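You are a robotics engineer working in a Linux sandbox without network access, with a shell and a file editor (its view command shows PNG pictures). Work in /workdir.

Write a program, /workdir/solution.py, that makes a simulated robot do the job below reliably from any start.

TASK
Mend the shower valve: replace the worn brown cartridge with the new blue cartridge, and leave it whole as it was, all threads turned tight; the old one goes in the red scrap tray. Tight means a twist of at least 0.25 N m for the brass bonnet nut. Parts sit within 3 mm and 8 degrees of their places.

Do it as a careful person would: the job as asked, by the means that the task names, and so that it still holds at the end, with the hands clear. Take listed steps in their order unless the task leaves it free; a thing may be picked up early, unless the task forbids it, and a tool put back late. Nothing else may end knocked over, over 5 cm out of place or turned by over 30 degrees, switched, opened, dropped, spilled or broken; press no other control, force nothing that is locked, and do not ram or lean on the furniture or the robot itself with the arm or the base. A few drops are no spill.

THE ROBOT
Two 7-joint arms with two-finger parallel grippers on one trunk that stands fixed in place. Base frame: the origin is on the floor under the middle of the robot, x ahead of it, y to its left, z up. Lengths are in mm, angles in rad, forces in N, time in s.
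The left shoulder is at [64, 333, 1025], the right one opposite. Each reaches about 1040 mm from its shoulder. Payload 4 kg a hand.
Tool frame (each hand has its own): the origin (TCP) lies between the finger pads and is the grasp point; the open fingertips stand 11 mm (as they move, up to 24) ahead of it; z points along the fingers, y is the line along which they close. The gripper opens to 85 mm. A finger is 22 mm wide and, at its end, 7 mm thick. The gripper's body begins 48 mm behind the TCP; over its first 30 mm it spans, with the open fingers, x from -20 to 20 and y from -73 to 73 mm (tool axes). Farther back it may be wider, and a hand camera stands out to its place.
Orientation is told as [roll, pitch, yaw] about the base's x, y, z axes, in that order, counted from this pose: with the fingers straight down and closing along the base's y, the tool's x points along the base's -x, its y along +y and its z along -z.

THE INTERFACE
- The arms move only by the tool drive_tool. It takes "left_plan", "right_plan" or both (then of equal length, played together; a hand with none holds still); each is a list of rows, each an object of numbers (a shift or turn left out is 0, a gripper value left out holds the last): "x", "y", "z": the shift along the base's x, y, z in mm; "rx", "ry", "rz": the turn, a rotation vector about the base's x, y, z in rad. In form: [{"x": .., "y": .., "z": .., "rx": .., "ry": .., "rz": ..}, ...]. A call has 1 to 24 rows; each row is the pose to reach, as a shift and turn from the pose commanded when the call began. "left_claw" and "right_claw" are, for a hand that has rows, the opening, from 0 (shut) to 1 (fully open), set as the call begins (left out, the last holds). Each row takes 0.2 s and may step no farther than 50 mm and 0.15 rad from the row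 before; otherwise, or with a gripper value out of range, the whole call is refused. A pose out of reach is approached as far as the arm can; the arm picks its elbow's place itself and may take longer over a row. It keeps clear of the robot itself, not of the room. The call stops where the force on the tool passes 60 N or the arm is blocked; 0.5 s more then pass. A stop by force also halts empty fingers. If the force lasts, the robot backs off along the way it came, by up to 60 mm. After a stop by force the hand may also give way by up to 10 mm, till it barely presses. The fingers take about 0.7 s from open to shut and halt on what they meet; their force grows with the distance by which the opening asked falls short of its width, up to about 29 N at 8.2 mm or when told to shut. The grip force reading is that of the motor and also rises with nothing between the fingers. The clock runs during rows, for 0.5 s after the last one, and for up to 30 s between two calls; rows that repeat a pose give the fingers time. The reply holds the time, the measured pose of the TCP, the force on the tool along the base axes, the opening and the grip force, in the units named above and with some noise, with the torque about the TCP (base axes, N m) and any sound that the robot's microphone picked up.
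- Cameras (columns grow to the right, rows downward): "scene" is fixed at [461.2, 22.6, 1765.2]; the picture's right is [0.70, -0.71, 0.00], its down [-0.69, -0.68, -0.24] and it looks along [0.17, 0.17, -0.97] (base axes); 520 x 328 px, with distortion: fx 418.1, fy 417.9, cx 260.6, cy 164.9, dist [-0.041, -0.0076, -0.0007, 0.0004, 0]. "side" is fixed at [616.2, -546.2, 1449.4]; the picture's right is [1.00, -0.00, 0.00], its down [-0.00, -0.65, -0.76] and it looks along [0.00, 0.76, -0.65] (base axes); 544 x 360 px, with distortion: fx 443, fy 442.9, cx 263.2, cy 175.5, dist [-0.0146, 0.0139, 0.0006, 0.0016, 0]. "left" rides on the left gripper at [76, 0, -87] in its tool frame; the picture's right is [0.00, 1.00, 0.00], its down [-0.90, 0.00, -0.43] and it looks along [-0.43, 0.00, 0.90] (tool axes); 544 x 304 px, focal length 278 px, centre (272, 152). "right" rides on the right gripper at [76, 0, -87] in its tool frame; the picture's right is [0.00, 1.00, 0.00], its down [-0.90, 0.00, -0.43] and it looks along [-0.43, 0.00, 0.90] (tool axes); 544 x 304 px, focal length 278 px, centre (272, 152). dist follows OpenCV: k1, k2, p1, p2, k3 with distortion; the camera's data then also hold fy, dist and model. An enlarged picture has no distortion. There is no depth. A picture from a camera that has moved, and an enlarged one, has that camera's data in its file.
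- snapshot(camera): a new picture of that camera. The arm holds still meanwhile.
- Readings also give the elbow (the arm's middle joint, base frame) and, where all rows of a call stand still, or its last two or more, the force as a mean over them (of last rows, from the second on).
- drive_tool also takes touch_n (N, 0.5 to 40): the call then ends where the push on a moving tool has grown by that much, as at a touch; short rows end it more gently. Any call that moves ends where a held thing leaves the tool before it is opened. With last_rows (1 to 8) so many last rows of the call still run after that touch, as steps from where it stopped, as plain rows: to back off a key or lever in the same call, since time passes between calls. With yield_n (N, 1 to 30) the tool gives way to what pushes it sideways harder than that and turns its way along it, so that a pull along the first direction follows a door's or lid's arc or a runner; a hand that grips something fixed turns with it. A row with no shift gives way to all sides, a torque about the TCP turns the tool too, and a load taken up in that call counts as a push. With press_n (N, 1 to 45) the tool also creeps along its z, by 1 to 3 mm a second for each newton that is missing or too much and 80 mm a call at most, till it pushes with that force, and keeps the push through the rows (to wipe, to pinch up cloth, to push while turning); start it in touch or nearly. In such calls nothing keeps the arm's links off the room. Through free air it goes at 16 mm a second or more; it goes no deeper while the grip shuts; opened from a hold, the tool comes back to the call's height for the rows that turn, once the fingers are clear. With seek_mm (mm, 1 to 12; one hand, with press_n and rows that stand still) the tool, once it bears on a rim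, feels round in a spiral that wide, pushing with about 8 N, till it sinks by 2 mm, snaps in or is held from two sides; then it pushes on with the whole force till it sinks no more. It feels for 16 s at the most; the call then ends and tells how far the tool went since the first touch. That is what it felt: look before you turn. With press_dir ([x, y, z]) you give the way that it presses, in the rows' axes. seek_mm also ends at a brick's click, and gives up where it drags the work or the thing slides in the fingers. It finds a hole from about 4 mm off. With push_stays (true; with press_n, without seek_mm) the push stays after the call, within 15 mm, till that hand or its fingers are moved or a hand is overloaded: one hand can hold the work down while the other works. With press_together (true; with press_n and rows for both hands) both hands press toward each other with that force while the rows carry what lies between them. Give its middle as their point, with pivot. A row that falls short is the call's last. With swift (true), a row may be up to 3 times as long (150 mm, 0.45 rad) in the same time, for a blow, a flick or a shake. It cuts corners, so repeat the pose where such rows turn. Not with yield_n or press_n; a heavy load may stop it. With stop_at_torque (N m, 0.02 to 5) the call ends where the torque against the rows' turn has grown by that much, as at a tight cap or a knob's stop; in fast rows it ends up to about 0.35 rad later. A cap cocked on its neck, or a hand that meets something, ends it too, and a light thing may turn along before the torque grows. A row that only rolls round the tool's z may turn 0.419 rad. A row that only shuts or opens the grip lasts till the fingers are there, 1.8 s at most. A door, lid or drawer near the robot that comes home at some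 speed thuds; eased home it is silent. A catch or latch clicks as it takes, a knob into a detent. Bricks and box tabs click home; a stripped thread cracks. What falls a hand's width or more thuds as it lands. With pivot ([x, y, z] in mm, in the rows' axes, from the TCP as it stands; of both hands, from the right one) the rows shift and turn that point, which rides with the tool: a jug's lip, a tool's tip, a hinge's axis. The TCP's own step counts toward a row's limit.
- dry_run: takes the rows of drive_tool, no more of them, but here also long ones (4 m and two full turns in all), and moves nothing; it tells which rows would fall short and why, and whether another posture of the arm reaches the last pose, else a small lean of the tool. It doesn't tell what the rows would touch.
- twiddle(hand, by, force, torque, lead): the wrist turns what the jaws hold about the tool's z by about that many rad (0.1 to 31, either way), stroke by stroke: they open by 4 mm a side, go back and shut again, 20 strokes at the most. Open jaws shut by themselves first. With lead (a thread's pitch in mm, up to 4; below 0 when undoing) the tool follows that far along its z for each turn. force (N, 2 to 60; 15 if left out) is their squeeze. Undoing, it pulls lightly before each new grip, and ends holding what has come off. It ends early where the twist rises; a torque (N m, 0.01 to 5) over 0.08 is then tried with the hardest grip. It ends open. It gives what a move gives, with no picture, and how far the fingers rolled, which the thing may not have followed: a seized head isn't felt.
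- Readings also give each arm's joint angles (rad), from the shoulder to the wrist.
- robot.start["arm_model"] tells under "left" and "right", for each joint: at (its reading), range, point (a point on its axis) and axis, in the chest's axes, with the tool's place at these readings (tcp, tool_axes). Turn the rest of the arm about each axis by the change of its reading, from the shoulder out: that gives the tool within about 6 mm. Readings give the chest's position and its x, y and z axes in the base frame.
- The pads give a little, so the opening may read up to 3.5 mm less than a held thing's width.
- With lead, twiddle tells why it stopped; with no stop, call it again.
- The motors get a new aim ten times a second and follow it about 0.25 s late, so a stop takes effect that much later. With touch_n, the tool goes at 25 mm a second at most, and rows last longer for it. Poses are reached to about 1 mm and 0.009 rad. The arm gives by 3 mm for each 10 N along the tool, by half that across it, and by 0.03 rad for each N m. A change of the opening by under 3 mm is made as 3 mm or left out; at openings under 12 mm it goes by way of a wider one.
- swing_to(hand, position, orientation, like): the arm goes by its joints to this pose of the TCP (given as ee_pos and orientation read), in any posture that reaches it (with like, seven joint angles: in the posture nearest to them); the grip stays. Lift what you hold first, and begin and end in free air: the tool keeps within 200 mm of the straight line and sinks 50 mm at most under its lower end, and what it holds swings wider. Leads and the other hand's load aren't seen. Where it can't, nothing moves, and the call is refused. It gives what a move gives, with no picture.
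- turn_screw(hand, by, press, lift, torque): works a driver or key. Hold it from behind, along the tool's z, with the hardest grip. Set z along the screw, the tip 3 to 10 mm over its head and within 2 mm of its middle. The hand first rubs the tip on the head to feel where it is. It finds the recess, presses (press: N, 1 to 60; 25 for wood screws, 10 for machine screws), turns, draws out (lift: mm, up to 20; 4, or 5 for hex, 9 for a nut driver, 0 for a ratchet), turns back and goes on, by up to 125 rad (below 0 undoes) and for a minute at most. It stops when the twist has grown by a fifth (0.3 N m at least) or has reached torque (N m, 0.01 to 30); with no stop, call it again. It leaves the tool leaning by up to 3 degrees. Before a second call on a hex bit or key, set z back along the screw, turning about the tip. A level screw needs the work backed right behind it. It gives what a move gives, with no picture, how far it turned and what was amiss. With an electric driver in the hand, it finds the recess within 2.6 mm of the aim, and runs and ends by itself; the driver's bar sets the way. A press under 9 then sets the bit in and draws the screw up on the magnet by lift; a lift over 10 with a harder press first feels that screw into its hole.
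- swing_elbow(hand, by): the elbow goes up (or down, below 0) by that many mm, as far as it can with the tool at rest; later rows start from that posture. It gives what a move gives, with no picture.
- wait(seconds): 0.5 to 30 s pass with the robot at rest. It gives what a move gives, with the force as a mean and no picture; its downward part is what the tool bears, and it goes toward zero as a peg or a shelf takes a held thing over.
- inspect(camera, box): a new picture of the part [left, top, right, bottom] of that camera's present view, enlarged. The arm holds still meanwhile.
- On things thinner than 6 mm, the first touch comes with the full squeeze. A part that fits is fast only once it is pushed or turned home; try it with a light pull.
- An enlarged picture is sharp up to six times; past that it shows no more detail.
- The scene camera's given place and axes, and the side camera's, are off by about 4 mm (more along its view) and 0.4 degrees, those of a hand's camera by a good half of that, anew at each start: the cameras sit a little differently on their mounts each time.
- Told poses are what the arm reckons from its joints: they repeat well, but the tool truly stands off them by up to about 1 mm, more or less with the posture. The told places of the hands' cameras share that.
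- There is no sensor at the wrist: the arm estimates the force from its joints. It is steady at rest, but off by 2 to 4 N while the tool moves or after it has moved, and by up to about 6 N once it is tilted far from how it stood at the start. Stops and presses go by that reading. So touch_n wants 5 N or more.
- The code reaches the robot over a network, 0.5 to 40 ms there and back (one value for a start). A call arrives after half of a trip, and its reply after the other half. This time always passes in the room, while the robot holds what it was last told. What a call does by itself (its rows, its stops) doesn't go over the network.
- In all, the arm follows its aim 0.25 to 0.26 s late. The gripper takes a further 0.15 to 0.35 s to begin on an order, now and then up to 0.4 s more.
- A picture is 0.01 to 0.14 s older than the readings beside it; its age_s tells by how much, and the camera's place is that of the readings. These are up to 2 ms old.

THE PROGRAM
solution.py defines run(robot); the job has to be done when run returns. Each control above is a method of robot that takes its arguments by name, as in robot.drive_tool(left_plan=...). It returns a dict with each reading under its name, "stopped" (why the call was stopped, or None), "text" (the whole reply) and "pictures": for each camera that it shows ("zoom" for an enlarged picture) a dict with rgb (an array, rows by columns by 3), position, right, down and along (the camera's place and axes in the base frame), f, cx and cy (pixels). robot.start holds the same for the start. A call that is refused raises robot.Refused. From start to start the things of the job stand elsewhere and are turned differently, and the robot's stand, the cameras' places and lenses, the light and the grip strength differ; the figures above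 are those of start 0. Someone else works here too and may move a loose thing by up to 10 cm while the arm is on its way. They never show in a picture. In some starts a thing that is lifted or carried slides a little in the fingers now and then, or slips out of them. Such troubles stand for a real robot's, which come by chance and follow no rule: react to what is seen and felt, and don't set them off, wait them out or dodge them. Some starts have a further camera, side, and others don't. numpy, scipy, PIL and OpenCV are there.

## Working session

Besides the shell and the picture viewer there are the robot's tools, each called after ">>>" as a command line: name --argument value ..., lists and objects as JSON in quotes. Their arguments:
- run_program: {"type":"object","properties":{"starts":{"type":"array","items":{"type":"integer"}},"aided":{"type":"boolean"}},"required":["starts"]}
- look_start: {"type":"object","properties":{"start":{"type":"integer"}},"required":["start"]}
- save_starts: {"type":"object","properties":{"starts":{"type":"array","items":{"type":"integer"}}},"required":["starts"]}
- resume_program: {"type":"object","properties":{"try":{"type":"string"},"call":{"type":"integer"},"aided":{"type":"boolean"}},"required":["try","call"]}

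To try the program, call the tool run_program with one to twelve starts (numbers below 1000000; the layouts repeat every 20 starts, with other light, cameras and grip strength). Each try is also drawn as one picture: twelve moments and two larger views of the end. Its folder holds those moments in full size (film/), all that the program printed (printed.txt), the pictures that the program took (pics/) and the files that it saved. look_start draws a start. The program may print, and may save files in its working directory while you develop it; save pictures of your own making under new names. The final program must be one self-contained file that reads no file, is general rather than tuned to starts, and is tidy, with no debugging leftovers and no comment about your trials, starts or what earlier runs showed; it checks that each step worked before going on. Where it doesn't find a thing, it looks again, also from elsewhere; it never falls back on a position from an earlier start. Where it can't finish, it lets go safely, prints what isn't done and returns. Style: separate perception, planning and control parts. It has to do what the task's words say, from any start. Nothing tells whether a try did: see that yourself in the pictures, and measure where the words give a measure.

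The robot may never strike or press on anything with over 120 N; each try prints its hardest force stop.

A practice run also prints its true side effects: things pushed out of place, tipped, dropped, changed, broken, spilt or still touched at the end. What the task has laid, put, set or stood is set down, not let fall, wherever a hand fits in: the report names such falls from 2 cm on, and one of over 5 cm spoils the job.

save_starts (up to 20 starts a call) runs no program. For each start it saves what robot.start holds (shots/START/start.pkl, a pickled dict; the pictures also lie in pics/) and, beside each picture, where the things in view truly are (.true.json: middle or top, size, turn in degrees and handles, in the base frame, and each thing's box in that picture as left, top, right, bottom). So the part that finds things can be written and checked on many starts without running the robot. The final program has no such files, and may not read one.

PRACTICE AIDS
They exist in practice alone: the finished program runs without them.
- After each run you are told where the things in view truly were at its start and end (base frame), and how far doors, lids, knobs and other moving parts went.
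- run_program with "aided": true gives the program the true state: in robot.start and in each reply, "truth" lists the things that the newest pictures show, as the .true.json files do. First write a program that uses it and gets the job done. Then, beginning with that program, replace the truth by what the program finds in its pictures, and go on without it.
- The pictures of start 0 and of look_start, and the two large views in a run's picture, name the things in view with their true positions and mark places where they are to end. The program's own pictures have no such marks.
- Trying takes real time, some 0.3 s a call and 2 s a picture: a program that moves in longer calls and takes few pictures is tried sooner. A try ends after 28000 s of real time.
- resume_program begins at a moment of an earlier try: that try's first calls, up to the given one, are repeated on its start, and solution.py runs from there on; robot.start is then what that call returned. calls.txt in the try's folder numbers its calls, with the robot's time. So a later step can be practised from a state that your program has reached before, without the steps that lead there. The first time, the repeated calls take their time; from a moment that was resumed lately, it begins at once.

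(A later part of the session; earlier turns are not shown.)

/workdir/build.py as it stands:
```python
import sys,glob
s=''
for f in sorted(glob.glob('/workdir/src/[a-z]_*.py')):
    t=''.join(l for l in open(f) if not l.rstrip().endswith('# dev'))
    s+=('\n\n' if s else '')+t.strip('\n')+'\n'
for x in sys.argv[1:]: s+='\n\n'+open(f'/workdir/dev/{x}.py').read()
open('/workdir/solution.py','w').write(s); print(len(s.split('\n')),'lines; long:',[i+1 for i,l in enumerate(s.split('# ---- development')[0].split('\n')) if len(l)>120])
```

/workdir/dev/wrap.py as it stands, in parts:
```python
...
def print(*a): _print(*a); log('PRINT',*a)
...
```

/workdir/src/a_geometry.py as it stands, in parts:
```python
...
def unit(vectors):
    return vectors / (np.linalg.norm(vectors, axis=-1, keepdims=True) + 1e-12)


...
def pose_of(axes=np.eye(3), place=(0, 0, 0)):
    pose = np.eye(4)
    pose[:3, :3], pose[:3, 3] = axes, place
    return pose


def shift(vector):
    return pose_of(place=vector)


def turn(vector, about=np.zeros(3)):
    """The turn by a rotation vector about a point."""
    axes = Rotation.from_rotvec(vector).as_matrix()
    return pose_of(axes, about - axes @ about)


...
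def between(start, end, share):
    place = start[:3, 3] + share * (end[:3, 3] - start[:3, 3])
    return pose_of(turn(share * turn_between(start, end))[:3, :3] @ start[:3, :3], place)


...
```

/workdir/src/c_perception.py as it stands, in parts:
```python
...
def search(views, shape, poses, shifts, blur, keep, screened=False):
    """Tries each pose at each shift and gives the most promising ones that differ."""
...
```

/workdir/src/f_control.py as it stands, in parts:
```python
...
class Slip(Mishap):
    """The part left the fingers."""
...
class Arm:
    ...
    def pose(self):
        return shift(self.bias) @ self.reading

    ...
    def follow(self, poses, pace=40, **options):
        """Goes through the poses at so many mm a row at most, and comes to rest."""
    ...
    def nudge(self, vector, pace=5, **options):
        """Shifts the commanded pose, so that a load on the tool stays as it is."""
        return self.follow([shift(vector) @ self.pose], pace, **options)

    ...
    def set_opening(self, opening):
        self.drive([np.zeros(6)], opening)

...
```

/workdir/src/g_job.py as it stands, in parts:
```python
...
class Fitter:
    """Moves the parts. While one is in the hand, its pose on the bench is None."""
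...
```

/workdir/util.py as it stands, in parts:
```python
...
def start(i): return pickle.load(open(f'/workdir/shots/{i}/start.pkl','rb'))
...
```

```bash
cd /workdir && cat > dev/drop.py <<'E'
# ---- development: let parts fall on purpose, to practise the recovery
_D=dict(rng=None,armed=False,count={})
_carry,_fly=Fitter.carry,Arm.fly
def _carry2(self,part,target):
    if _D['rng'] is None: _D['rng']=np.random.default_rng(int(abs(self.arm.robot.start['left_ee_pos'][0]*1000+self.arm.robot.start['pictures']['left']['rgb'].sum())))
    key=(part.name,self.is_tight,self.bench.parts[5].pose is not None or part.name.startswith('new')); key=(key[0],key[2])
    if key not in _D['count']:
        _D['count'][key]=1; _D['armed']=_D['rng'].random()<.6 and self.grip.width
    return _carry(self,part,target)
def _fly2(self,poses,pace=40,**o):
    if not _D['armed']: return _fly(self,poses,pace,**o)
    w,_D['armed']=_D['armed'],False; rng=_D['rng']
    path=[self.pose]
    for p in poses:
        n=int(np.linalg.norm((p-path[-1])[:3,3])/pace)+1; a=path[-1]; path+=[between(a,p,(i+1)/n) for i in range(n)]
    k=rng.integers(1,len(path)-1); self.follow(path[1:k+1],pace)
    rest=path[k+1:k+4]
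    if rng.random()<.3:
        R=turn(unit(np.r_[rng.normal(size=2),0])*.35)[:3,:3]; up=shift(20*Z)
        self.follow([up@path[k],up@pose_of(R@path[k][:3,:3],path[k][:3,3])]); rest=[up@pose_of(R@p[:3,:3],p[:3,3]) for p in rest]
    log('  = DROP at',r1(self.pose[:3,3],0),k,len(path))
    self.follow(rest,pace,opening=min(w+20,85)); self.nudge(25*Z,pace=20); self.set_opening(0)
    raise Slip('dropped')
Fitter.carry,Arm.fly=_carry2,_fly2
E
python3 build.py wrap drop; cat > dev/story.py <<'E'
import sys,re,glob
for d in sys.argv[1:]:
  for f in sorted(glob.glob(f'/workdir/runs/{d}/log.txt')):
    out=[]; cur=''
    def flush():
        if cur and re.search('DROP|!',cur): out.append(cur)
    for l in open(f):
        l=l.strip()
        if l.startswith('> move'): flush(); cur=' '.join(l.split()[4:])+' '+l.split()[2]+':'
        elif l.startswith('= DROP'): cur+=' DROP'+re.search(r'\[.*\]',l)[0]
        elif l.startswith('PRINT With'):
            if 'dropped' not in l: cur+=' !'+l.split(': ',1)[1][:70]
        elif re.match('= fit_(near|lying|tumbled)',l):
            m=re.search(r'fit_(\w+).* v\[(\d+).*\] s(\S+) .*?tilt (\d+)(?:.*err \[(.*?)\].*T.tilt (\d+))?',l)
            e=max(abs(float(x)) for x in m[5].split()) if m[5] else -1
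            cur+=f' {m[1][0].upper()}{m[2]}({m[3].lstrip("0")} t{m[4]}'+(f' ERR{e:.0f} T{m[6]})' if e>3 else ')')
        elif l.startswith('= detour'): cur+=' detour'+('None' if 'None' in l else '')
        elif l.startswith('> drag'): cur+=' drag'
        elif l.startswith('= home False'): cur+=' !nothome'
        elif l.startswith('END') or l.startswith('PRINT Stopped') or 'Error' in l: flush(); cur=''; out.append(l[:110])
    print('##',f.split('/')[-2]); print('\n'.join(out))
E
```

```text
1766 lines; long: [554, 709, 993]
```

>>> run_program --starts '[21,25,28,30,32,37]' --aided true

```text
start 21: the program ran to its end; ended at 995 s after 500 calls; force stops 0; side effects: shower worn was dropped, not set down; picture: runs/026_start21/film.png
truly, at the start (base frame, mm): new blue cartridge middle [658.0, 234.0, 783.0], turned 172.0 degrees; chrome sleeve middle [545.0, 110.0, 833.0], turned -90.0 degrees; round trim plate middle [545.0, 110.0, 824.0], turned -90.0 degrees; lever handle middle [515.0, 110.0, 872.0], turned -90.0 degrees; shower scrap top [488.0, -77.0, 744.0], turned -110.0 degrees; red scrap tray middle [488.0, -77.0, 754.0], turned -110.0 degrees; yellow patch cord middle [435.0, -361.0, 743.0]
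truly, at the end (base frame, mm): new blue cartridge middle [474.0, -81.0, 758.0], turned -55.0 degrees; chrome sleeve middle [432.0, 109.0, 763.0], turned -71.0 degrees; round trim plate middle [550.0, 325.0, 750.0], turned -76.0 degrees; lever handle middle [639.0, -53.0, 755.0], turned 0.0 degrees; brass bonnet nut middle [580.0, -107.0, 754.0], turned 10.0 degrees; worn brown cartridge middle [433.0, 55.0, 751.0], turned -60.0 degrees; shower scrap top [487.0, -79.0, 744.0], turned -110.0 degrees; yellow plug middle [411.0, -483.0, 746.0], turned -180.0 degrees; yellow patch cord middle [435.0, -361.0, 743.0]; yellow plug middle [459.0, -483.0, 746.0], turned 180.0 degrees
With the trim plate: dropped.
With the sleeve: the part slipped out of the fingers.
With the sleeve: dropped.
With the bonnet nut: dropped.
With the old cartridge: dropped.
With the old cartridge: the part slipped out of the fingers.
With the old cartridge: it lies too awkwardly in the hand.
With the new cartridge: the hand finds no way to it.
With the new cartridge: the hand finds no way to it.
With the new cartridge: the hand finds no way to it.
With the new cartridge: the hand finds no way to it.
With the new cartridge: the hand finds no way to it.
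With the new cartridge: the hand finds no way to it.
With the new cartridge: the hand finds no way to it.
With the new cartridge: the hand finds no way to it.
With the new cartridge: the hand finds no way to it.
Stopped: the new cartridge could not be brought to its place. Not done: fit the new cartridge; fit the bonnet nut; fit the sleeve; fit the trim plate; fit the handle.

start 25: the program ran to its end; ended at 1173 s after 567 calls; force stops 0; side effects: shower worn was dropped, not set down; picture: runs/026_start25/film.png
truly, at the start (base frame, mm): new blue cartridge middle [664.0, 235.0, 783.0], turned 142.0 degrees; chrome sleeve middle [545.0, 160.0, 833.0], turned -90.0 degrees; round trim plate middle [545.0, 160.0, 824.0], turned -90.0 degrees; lever handle middle [515.0, 160.0, 872.0], turned -90.0 degrees; shower scrap top [593.0, -83.0, 744.0], turned -113.0 degrees; red scrap tray middle [593.0, -83.0, 754.0], turned -113.0 degrees; yellow patch cord middle [435.0, -311.0, 743.0]; red patch cord middle [530.0, -311.0, 743.0]
truly, at the end (base frame, mm): new blue cartridge middle [565.0, -168.0, 755.0], turned -80.0 degrees; chrome sleeve middle [688.0, 144.0, 763.0], turned -87.0 degrees; round trim plate middle [563.0, 317.0, 753.0], turned -77.0 degrees; lever handle middle [474.0, -13.0, 755.0], turned 90.0 degrees; brass bonnet nut middle [436.0, 299.0, 754.0], turned 61.0 degrees; worn brown cartridge middle [582.0, 39.0, 752.0], turned -47.0 degrees; shower scrap top [569.0, -176.0, 744.0], turned -106.0 degrees; red scrap tray middle [569.0, -176.0, 754.0], turned -106.0 degrees; red patch cord middle [525.0, -315.0, 743.0]; yellow patch cord middle [435.0, -311.0, 743.0]; red plug middle [554.0, -436.0, 746.0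], turned 179.0 degrees; red plug middle [506.0, -438.0, 746.0], turned -177.0 degrees; yellow plug middle [459.0, -433.0, 746.0], turned 180.0 degrees; yellow plug middle [411.0, -433.0, 746.0], turned -180.0 degrees; valve leaflet middle [861.0, 140.0, 873.0], turned -76.0 degrees
With the handle: dropped.
With the trim plate: dropped.
With the sleeve: dropped.
With the old cartridge: dropped.
With the new cartridge: dropped.
Stopped: the new cartridge could not be brought to its place. Not done: fit the new cartridge; fit the bonnet nut; fit the sleeve; fit the trim plate; fit the handle.

start 28: the program ran to its end; ended at 1527 s after 712 calls; force stops 0; side effects: none; picture: runs/026_start28/film.png
truly, at the start (base frame, mm): new blue cartridge middle [748.0, 127.0, 783.0], turned 91.0 degrees; chrome sleeve middle [645.0, 110.0, 833.0], turned -90.0 degrees; round trim plate middle [645.0, 110.0, 824.0], turned -90.0 degrees; lever handle middle [615.0, 110.0, 872.0], turned -90.0 degrees; shower scrap top [604.0, -102.0, 744.0], turned -113.0 degrees; red scrap tray middle [604.0, -102.0, 754.0], turned -113.0 degrees; yellow patch cord middle [535.0, -361.0, 743.0]
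truly, at the end (base frame, mm): new blue cartridge middle [644.0, 110.0, 837.0], turned -90.0 degrees; chrome sleeve middle [646.0, 110.0, 833.0], turned 106.0 degrees; round trim plate middle [646.0, 110.0, 824.0], turned 107.0 degrees; lever handle middle [616.0, 110.0, 872.0], turned -90.0 degrees; worn brown cartridge middle [641.0, -72.0, 768.0], turned -93.0 degrees; shower scrap top [606.0, -102.0, 744.0], turned -114.0 degrees; red scrap tray middle [606.0, -102.0, 754.0], turned -114.0 degrees; valve leaflet middle [912.0, 201.0, 873.0], turned -87.0 degrees
With the handle: dropped.
With the trim plate: dropped.
With the old cartridge: dropped.
With the new cartridge: the hand finds no way to it.
With the new cartridge: the hand finds no way to it.
With the new cartridge: the hand finds no way to it.
With the new cartridge: dropped.
With the new cartridge: the camera does not show how it lies in the hand.
With the new cartridge: the camera does not show how it lies in the hand.
With the new cartridge: it lies too awkwardly in the hand.
With the bonnet nut: dropped.
With the sleeve: dropped.
With the handle: dropped.
The valve is mended.

start 30: the program ran to its end; ended at 355 s after 103 calls; force stops 0; side effects: shower handle on the floor; picture: runs/026_start30/film.png
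truly, at the start (base frame, mm): new blue cartridge middle [438.0, 102.0, 783.0], turned -58.0 degrees; chrome sleeve middle [545.0, 110.0, 833.0], turned -90.0 degrees; round trim plate middle [545.0, 110.0, 824.0], turned -90.0 degrees; lever handle middle [515.0, 110.0, 872.0], turned -90.0 degrees; shower scrap top [576.0, -128.0, 744.0], turned -102.0 degrees; red scrap tray middle [576.0, -128.0, 754.0], turned -102.0 degrees
truly, at the end (base frame, mm): new blue cartridge middle [438.0, 102.0, 783.0], turned -58.0 degrees; chrome sleeve middle [546.0, 109.0, 833.0], turned -89.0 degrees; round trim plate middle [545.0, 109.0, 824.0], turned -90.0 degrees; lever handle middle [166.0, 259.0, 12.0], turned -148.0 degrees; worn brown cartridge middle [543.0, 110.0, 837.0], turned -90.0 degrees; shower scrap top [576.0, -128.0, 744.0], turned -102.0 degrees; yellow plug middle [411.0, -483.0, 746.0], turned -180.0 degrees; yellow patch cord middle [435.0, -361.0, 743.0]; yellow plug middle [459.0, -483.0, 746.0], turned 180.0 degrees
With the handle: dropped.
Stopped: the handle was not found. Not done: take off the handle; take off the trim plate; take off the sleeve; take off the bonnet nut; put the old cartridge in the tray; fit the new cartridge; fit the bonnet nut; fit the sleeve; fit the trim plate; fit the handle.

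start 32: the program ran to its end; ended at 1225 s after 627 calls; force stops 0; side effects: shower nut on the floor; picture: runs/026_start32/film.png
truly, at the start (base frame, mm): new blue cartridge middle [624.0, 112.0, 783.0], turned -154.0 degrees; chrome sleeve middle [495.0, 110.0, 833.0], turned -90.0 degrees; round trim plate middle [495.0, 110.0, 824.0], turned -90.0 degrees; lever handle middle [465.0, 110.0, 872.0], turned -90.0 degrees; shower scrap top [517.0, -134.0, 744.0], turned -53.0 degrees; red scrap tray middle [517.0, -134.0, 754.0], turned -53.0 degrees; red patch cord middle [480.0, -361.0, 743.0]; yellow patch cord middle [385.0, -361.0, 743.0]
truly, at the end (base frame, mm): 
With the handle: dropped.
With the trim plate: dropped.
With the sleeve: dropped.
With the new cartridge: dropped.
With the bonnet nut: it is no longer where it was.
With the bonnet nut: dropped.
Stopped: the bonnet nut was not found. Not done: fit the bonnet nut; fit the sleeve; fit the trim plate; fit the handle.

start 37: the program ran to its end; ended at 379 s after 207 calls; force stops 0; side effects: none; picture: runs/026_start37/film.png
truly, at the start (base frame, mm): new blue cartridge middle [647.0, 251.0, 783.0], turned -44.0 degrees; chrome sleeve middle [595.0, 110.0, 833.0], turned -90.0 degrees; round trim plate middle [595.0, 110.0, 824.0], turned -90.0 degrees; lever handle middle [565.0, 110.0, 872.0], turned -90.0 degrees; shower scrap top [530.0, -97.0, 744.0], turned -74.0 degrees; red scrap tray middle [530.0, -97.0, 754.0], turned -74.0 degrees
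truly, at the end (base frame, mm): new blue cartridge middle [647.0, 251.0, 783.0], turned -44.0 degrees; chrome sleeve middle [595.0, 110.0, 833.0], turned -90.0 degrees; round trim plate middle [551.0, 349.0, 750.0], turned 75.0 degrees; lever handle middle [714.0, 341.0, 755.0], turned -10.0 degrees; worn brown cartridge middle [593.0, 110.0, 837.0], turned -90.0 degrees; shower scrap top [530.0, -97.0, 744.0], turned -74.0 degrees; valve leaflet middle [873.0, 143.0, 873.0], turned -103.0 degrees; yellow plug middle [461.0, -483.0, 746.0], turned -180.0 degrees; yellow patch cord middle [485.0, -361.0, 743.0]
With the handle: dropped.
With the trim plate: dropped.
Stopped: the trim plate could not be brought to its place. Not done: take off the trim plate; take off the sleeve; take off the bonnet nut; put the old cartridge in the tray; fit the new cartridge; fit the bonnet nut; fit the sleeve; fit the trim plate; fit the handle.
```

```bash
cd /workdir; python3 dev/story.py '026_*' | cut -c1-900
```

```text
## 026_start21
trim plate c51: DROP[548 216 910] N22(.05 t0 ERR35 T28) L26(.24 t2 ERR20 T28) T26(.87 t27) N28(.90 t27) N33(.88 t0)
sleeve c103: !the part slipped out of the fingers. N38(.79 t0) DROP[440 116 818] N44(.19 t1 ERR13 T0) L48(.79 t0) N50(.80 t0)
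bonnet nut c153: DROP[508 84 920] N56(.07 t1 ERR61 T90) L60(.67 t90) N62(.74 t89) detour N67(.82 t0)
old cartridge c268: DROP[546 109 947] N73(.09 t20 ERR93 T90) L77(.68 t0 ERR225 T90) N79(.70 t0 ERR225 T90) !the part slipped out of the fingers. N83(.10 t1 ERR196 T90) L87(.50 t89 ERR233 T90) N89(.52 t88 ERR233 T90) detourNone drag N91(.58 t87 ERR216 T90) detour !it lies too awkwardly in the hand. N98(.65 t88 ERR201 T90) N106(.70 t0 ERR136 T90)
new cartridge c386: L110(.70 t0) N112(.69 t0) detourNone drag N114(.07 t2 ERR36 T90) L118(.66 t89) N120(.70 t89) detourNone drag !the hand finds no way to it. N122(.70 t89) detourNone drag !the hand finds no way to it. N126(.70 t89) detourNone drag !the hand finds no way to it. N130(.70 t89) detourNone drag !the hand finds no way to it. N134(.68 t90) detourNone drag !the hand finds no way to it. N138(.70 t89) detourNone drag !the hand finds no way to it. N142(.70 t89) detourNone drag !the hand finds no way to it. N146(.72 t89) detourNone drag !the hand finds no way to it. N150(.70 t89) detourNone drag !the hand finds no way to it.
PRINT Stopped: the new cartridge could not be brought to its place. Not done: fit the new cartridge; fit the b
END 500 994.7
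## 026_start25
handle c29: DROP[508 15 831] N15(.30 t3 ERR5 T90) L19(.51 t89) N21(.65 t87) detour N26(.65 t9 ERR4 T17) N33(.78 t0)
trim plate c108: DROP[571 284 883] N39(.37 t20 ERR16 T3) L43(.94 t2) N45(.90 t2)
sleeve c142: DROP[655 144 872] N51(.05 t20 ERR60 T180) L55(.81 t179) N57(.82 t179) detour N62(.83 t179) detour N69(.70 t96) N76(.78 t0)
old cartridge c329: DROP[544 159 926] N89(.14 t2 ERR124 T90) L93(.67 t0 ERR195 T90) N95(.70 t0 ERR196 T90) N101(.75 t0 ERR145 T90)
new cartridge c382: L105(.75 t0) N107(.76 t0) detour DROP[599 -54 902] N111(.18 t21 ERR94 T78) L115(.63 t81) N117(.72 t77) detourNone drag N119(.08 t80 ERR29 T78) L123(.50 t87 ERR6 T78) N125(.75 t79) detourNone drag N127(.72 t78) detourNone drag N131(.37 t79 ERR7 T90) L135(.70 t90) N137(.74 t89) detourNone drag N139(.58 t90) detourNone drag N143(.00 t88 ERR13 T90) L147(.65 t90) N149(.69 t90) detourNone drag N151(.34 t90 ERR10 T90) L155(.60 t90) N157(.68 t89) detourNone drag N159(.71 t88) detourNone drag N163(.73 t89) detourNone drag N167(.74 t88)
PRINT Stopped: the new cartridge could not be brought to its place. Not done: fit the new cartridge; fit the b
END 567 1172.9
## 026_start28
handle c28: DROP[699 229 843] N15(.14 t3 ERR23 T21) L19(.53 t171 ERR11 T21) N21(.38 t168 ERR10 T21) T19(.77 t19) N23(.71 t21) N28(.70 t0)
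trim plate c88: DROP[624 206 942] N34(.08 t21 ERR84 T3) L38(.85 t2) N40(.81 t2)
old cartridge c229: DROP[614 -50 877] N61(.02 t0 ERR46 T75) L65(.53 t0 ERR196 T75) N67(.57 t0 ERR196 T75) N73(.59 t0 ERR33 T75)
new cartridge c281: L77(.53 t1 ERR8 T0) N79(.50 t0 ERR10 T0) detourNone drag !the hand finds no way to it. N81(.57 t0 ERR5 T0) detourNone drag !the hand finds no way to it. N85(.60 t0) detourNone drag !the hand finds no way to it. N89(.66 t0) detour DROP[543 43 869] N95(.02 t19 ERR160 T90) L99(.18 t93 ERR288 T90) T99(.32 t74 ERR293 T90) L101(.55 t90) N103(.55 t90) detour !the camera does not show how it lies in the hand. !the camera does not show how it lies in the hand. N109(.04 t1 ERR75 T90) L113(.52 t88) N115(.57 t88) detour N120(.52 t89) detour !it lies too awkwardly in the hand. N127(.58 t90) detour N134(.59 t0) N141(.63 t1)
bonnet nut c481: DROP[549 292 788] N147(.05 t2 ERR36 T0) L151(.65 t0) N153(.64 t0) N158(.48 t0) L162(.26 t91 ERR162 T0) T162(.44 t79 ERR132 T0) L164(.30 t89 ERR67 T0) T164(.58 t3) N166(.53 t0)
sleeve c565: DROP[540 9 818] N172(.00 t0 ERR54 T96) L176(.57 t94) N178(.53 t96) N183(.69 t0)
handle c652: DROP[733 304 780] N196(.43 t4 ERR7 T17) L200(.44 t176 ERR5 T17) T200(.73 t16) N202(.73 t16) N207(.63 t1)
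END 712 1527.0
## 026_start30
handle c28: DROP[536 141 921] N15(.06 t1 ERR824 T90) L19(.21 t177 ERR742 T90) T19(.25 t50 ERR744 T90) L21(.29 t176 ERR745 T90) T21(.29 t110 ERR748 T90) L23(.29 t88 ERR735 T90) T23(.29 t110 ERR797 T90) L25(.30 t176 ERR746 T90) T25(.31 t105 ERR723 T90) L29(.25 t176 ERR744 T90) T29(.26 t125 ERR798 T90) L31(.32 t175 ERR746 T90) T31(.29 t91 ERR774 T90) L33(.28 t93 ERR738 T90) T33(.27 t113 ERR730 T90) L35(.28 t99 ERR742 T90) T35(.26 t98 ERR724 T90)
PRINT Stopped: the handle was not found. Not done: take off the handle; take off the trim plate; take off the 
END 103 355.1
## 026_start32
handle c28: DROP[482 158 925] N15(.10 t3 ERR98 T180) L19(.82 t179 ERR3 T180) N21(.75 t178) detour N26(.83 t179 ERR3 T180) detour N33(.81 t179 ERR4 T180) detour detour N44(.56 t9 ERR6 T17) N52(.78 t0)
trim plate c159: DROP[543 231 857] N58(.91 t1 ERR4 T1)
sleeve c184: DROP[560 17 838] N66(.00 t1 ERR70 T96) L70(.60 t94 ERR3 T96) N72(.56 t94) N77(.71 t0 ERR4 T0)
new cartridge c350: L96(.68 t0 ERR4 T0) N98(.73 t0 ERR5 T0) DROP[523 111 930] N102(.19 t2 ERR178 T90) L106(.61 t90 ERR4 T90) N108(.61 t90) detourNone drag N110(.35 t92 ERR4 T90) L114(.60 t89 ERR3 T90) N116(.61 t90) detour N121(.05 t89 ERR32 T90) L125(.57 t90 ERR5 T90) N127(.63 t89 ERR4 T90) detour detour N133(.69 t0 ERR3 T0) N140(.71 t0 ERR4 T0) N147(.73 t1 ERR4 T0)
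bonnet nut c536: !it is no longer where it was. L154(.75 t0 ERR4 T0) N156(.74 t0 ERR4 T0) DROP[478 124 924] N160(.29 t1 ERR493 T111) L164(.33 t90 ERR424 T111) T164(.32 t88 ERR423 T111) L166(.20 t90 ERR429 T111) T166(.25 t92 ERR425 T111) L168(.40 t88 ERR427 T111) T168(.36 t168 ERR482 T111) L170(.38 t86 ERR426 T111) T170(.22 t106 ERR482 T111) L174(.25 t87 ERR428 T111) T174(.36 t99 ERR427 T111) L176(.20 t92 ERR428 T111) T176(.24 t93 ERR431 T111) L178(.43 t92 ERR429 T111) T178(.34 t87 ERR474 T111) L180(.16 t92 ERR427 T111) T180(.33 t143 ERR487 T111)
PRINT Stopped: the bonnet nut was not found. Not done: fit the bonnet nut; fit the sleeve; fit the trim plate;
END 627 1225.4
## 026_start37
handle c27: DROP[717 339 817] N15(.72 t0)
trim plate c55: DROP[581 174 923] N23(.01 t0 ERR151 T180) L27(.86 t179) N29(.92 t179) detourNone drag N31(.91 t179 ERR6 T180) detourNone drag N35(.92 t179 ERR6 T180) detourNone drag N39(.88 t179) detourNone drag N43(.87 t179) detourNone drag N47(.92 t179) detourNone drag N51(.88 t179) detourNone drag N55(.91 t179) detourNone drag N59(.88 t179) detourNone drag N63(.91 t179)
PRINT Stopped: the trim plate could not be brought to its place. Not done: take off the trim plate; take off t
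END 207 379.2
```

```bash
cd /workdir; ls; wc -l src/*.py; cat build.py; cat /tmp/ed1.py
```

```text
build.py
dev
good_024.py
kin_test.py
lib0.py
pics
runs
sheet.py
shots
solution.py
src
start0
tmp
trouble.py
util.py
  187 src/a_geometry.py
  132 src/b_parts.py
  236 src/c_perception.py
  215 src/d_bench.py
  290 src/e_plan.py
  143 src/f_control.py
  457 src/g_job.py
 1660 total
import sys,glob
s=''
for f in sorted(glob.glob('/workdir/src/[a-z]_*.py')):
    t=''.join(l for l in open(f) if not l.rstrip().endswith('# dev'))
    s+=('\n\n' if s else '')+t.strip('\n')+'\n'
for x in sys.argv[1:]: s+='\n\n'+open(f'/workdir/dev/{x}.py').read()
open('/workdir/solution.py','w').write(s); print(len(s.split('\n')),'lines; long:',[i+1 for i,l in enumerate(s.split('# ---- development')[0].split('\n')) if len(l)>120])
import re
def sub(f,a,b,n=1):
    p=f'/workdir/src/{f}'; s=open(p).read()
    assert s.count(a)>=1,(f,a)
    assert n!=1 or s.count(a)==1,('many',f,a)
    open(p,'w').write(s.replace(a,b))

def cut(f,a,b,new):
    p=f'/workdir/src/{f}'; s=open(p).read(); i=s.index(a); j=s.index(b,i) if b else len(s)
    open(p,'w').write(s[:i]+new+s[j:])
```

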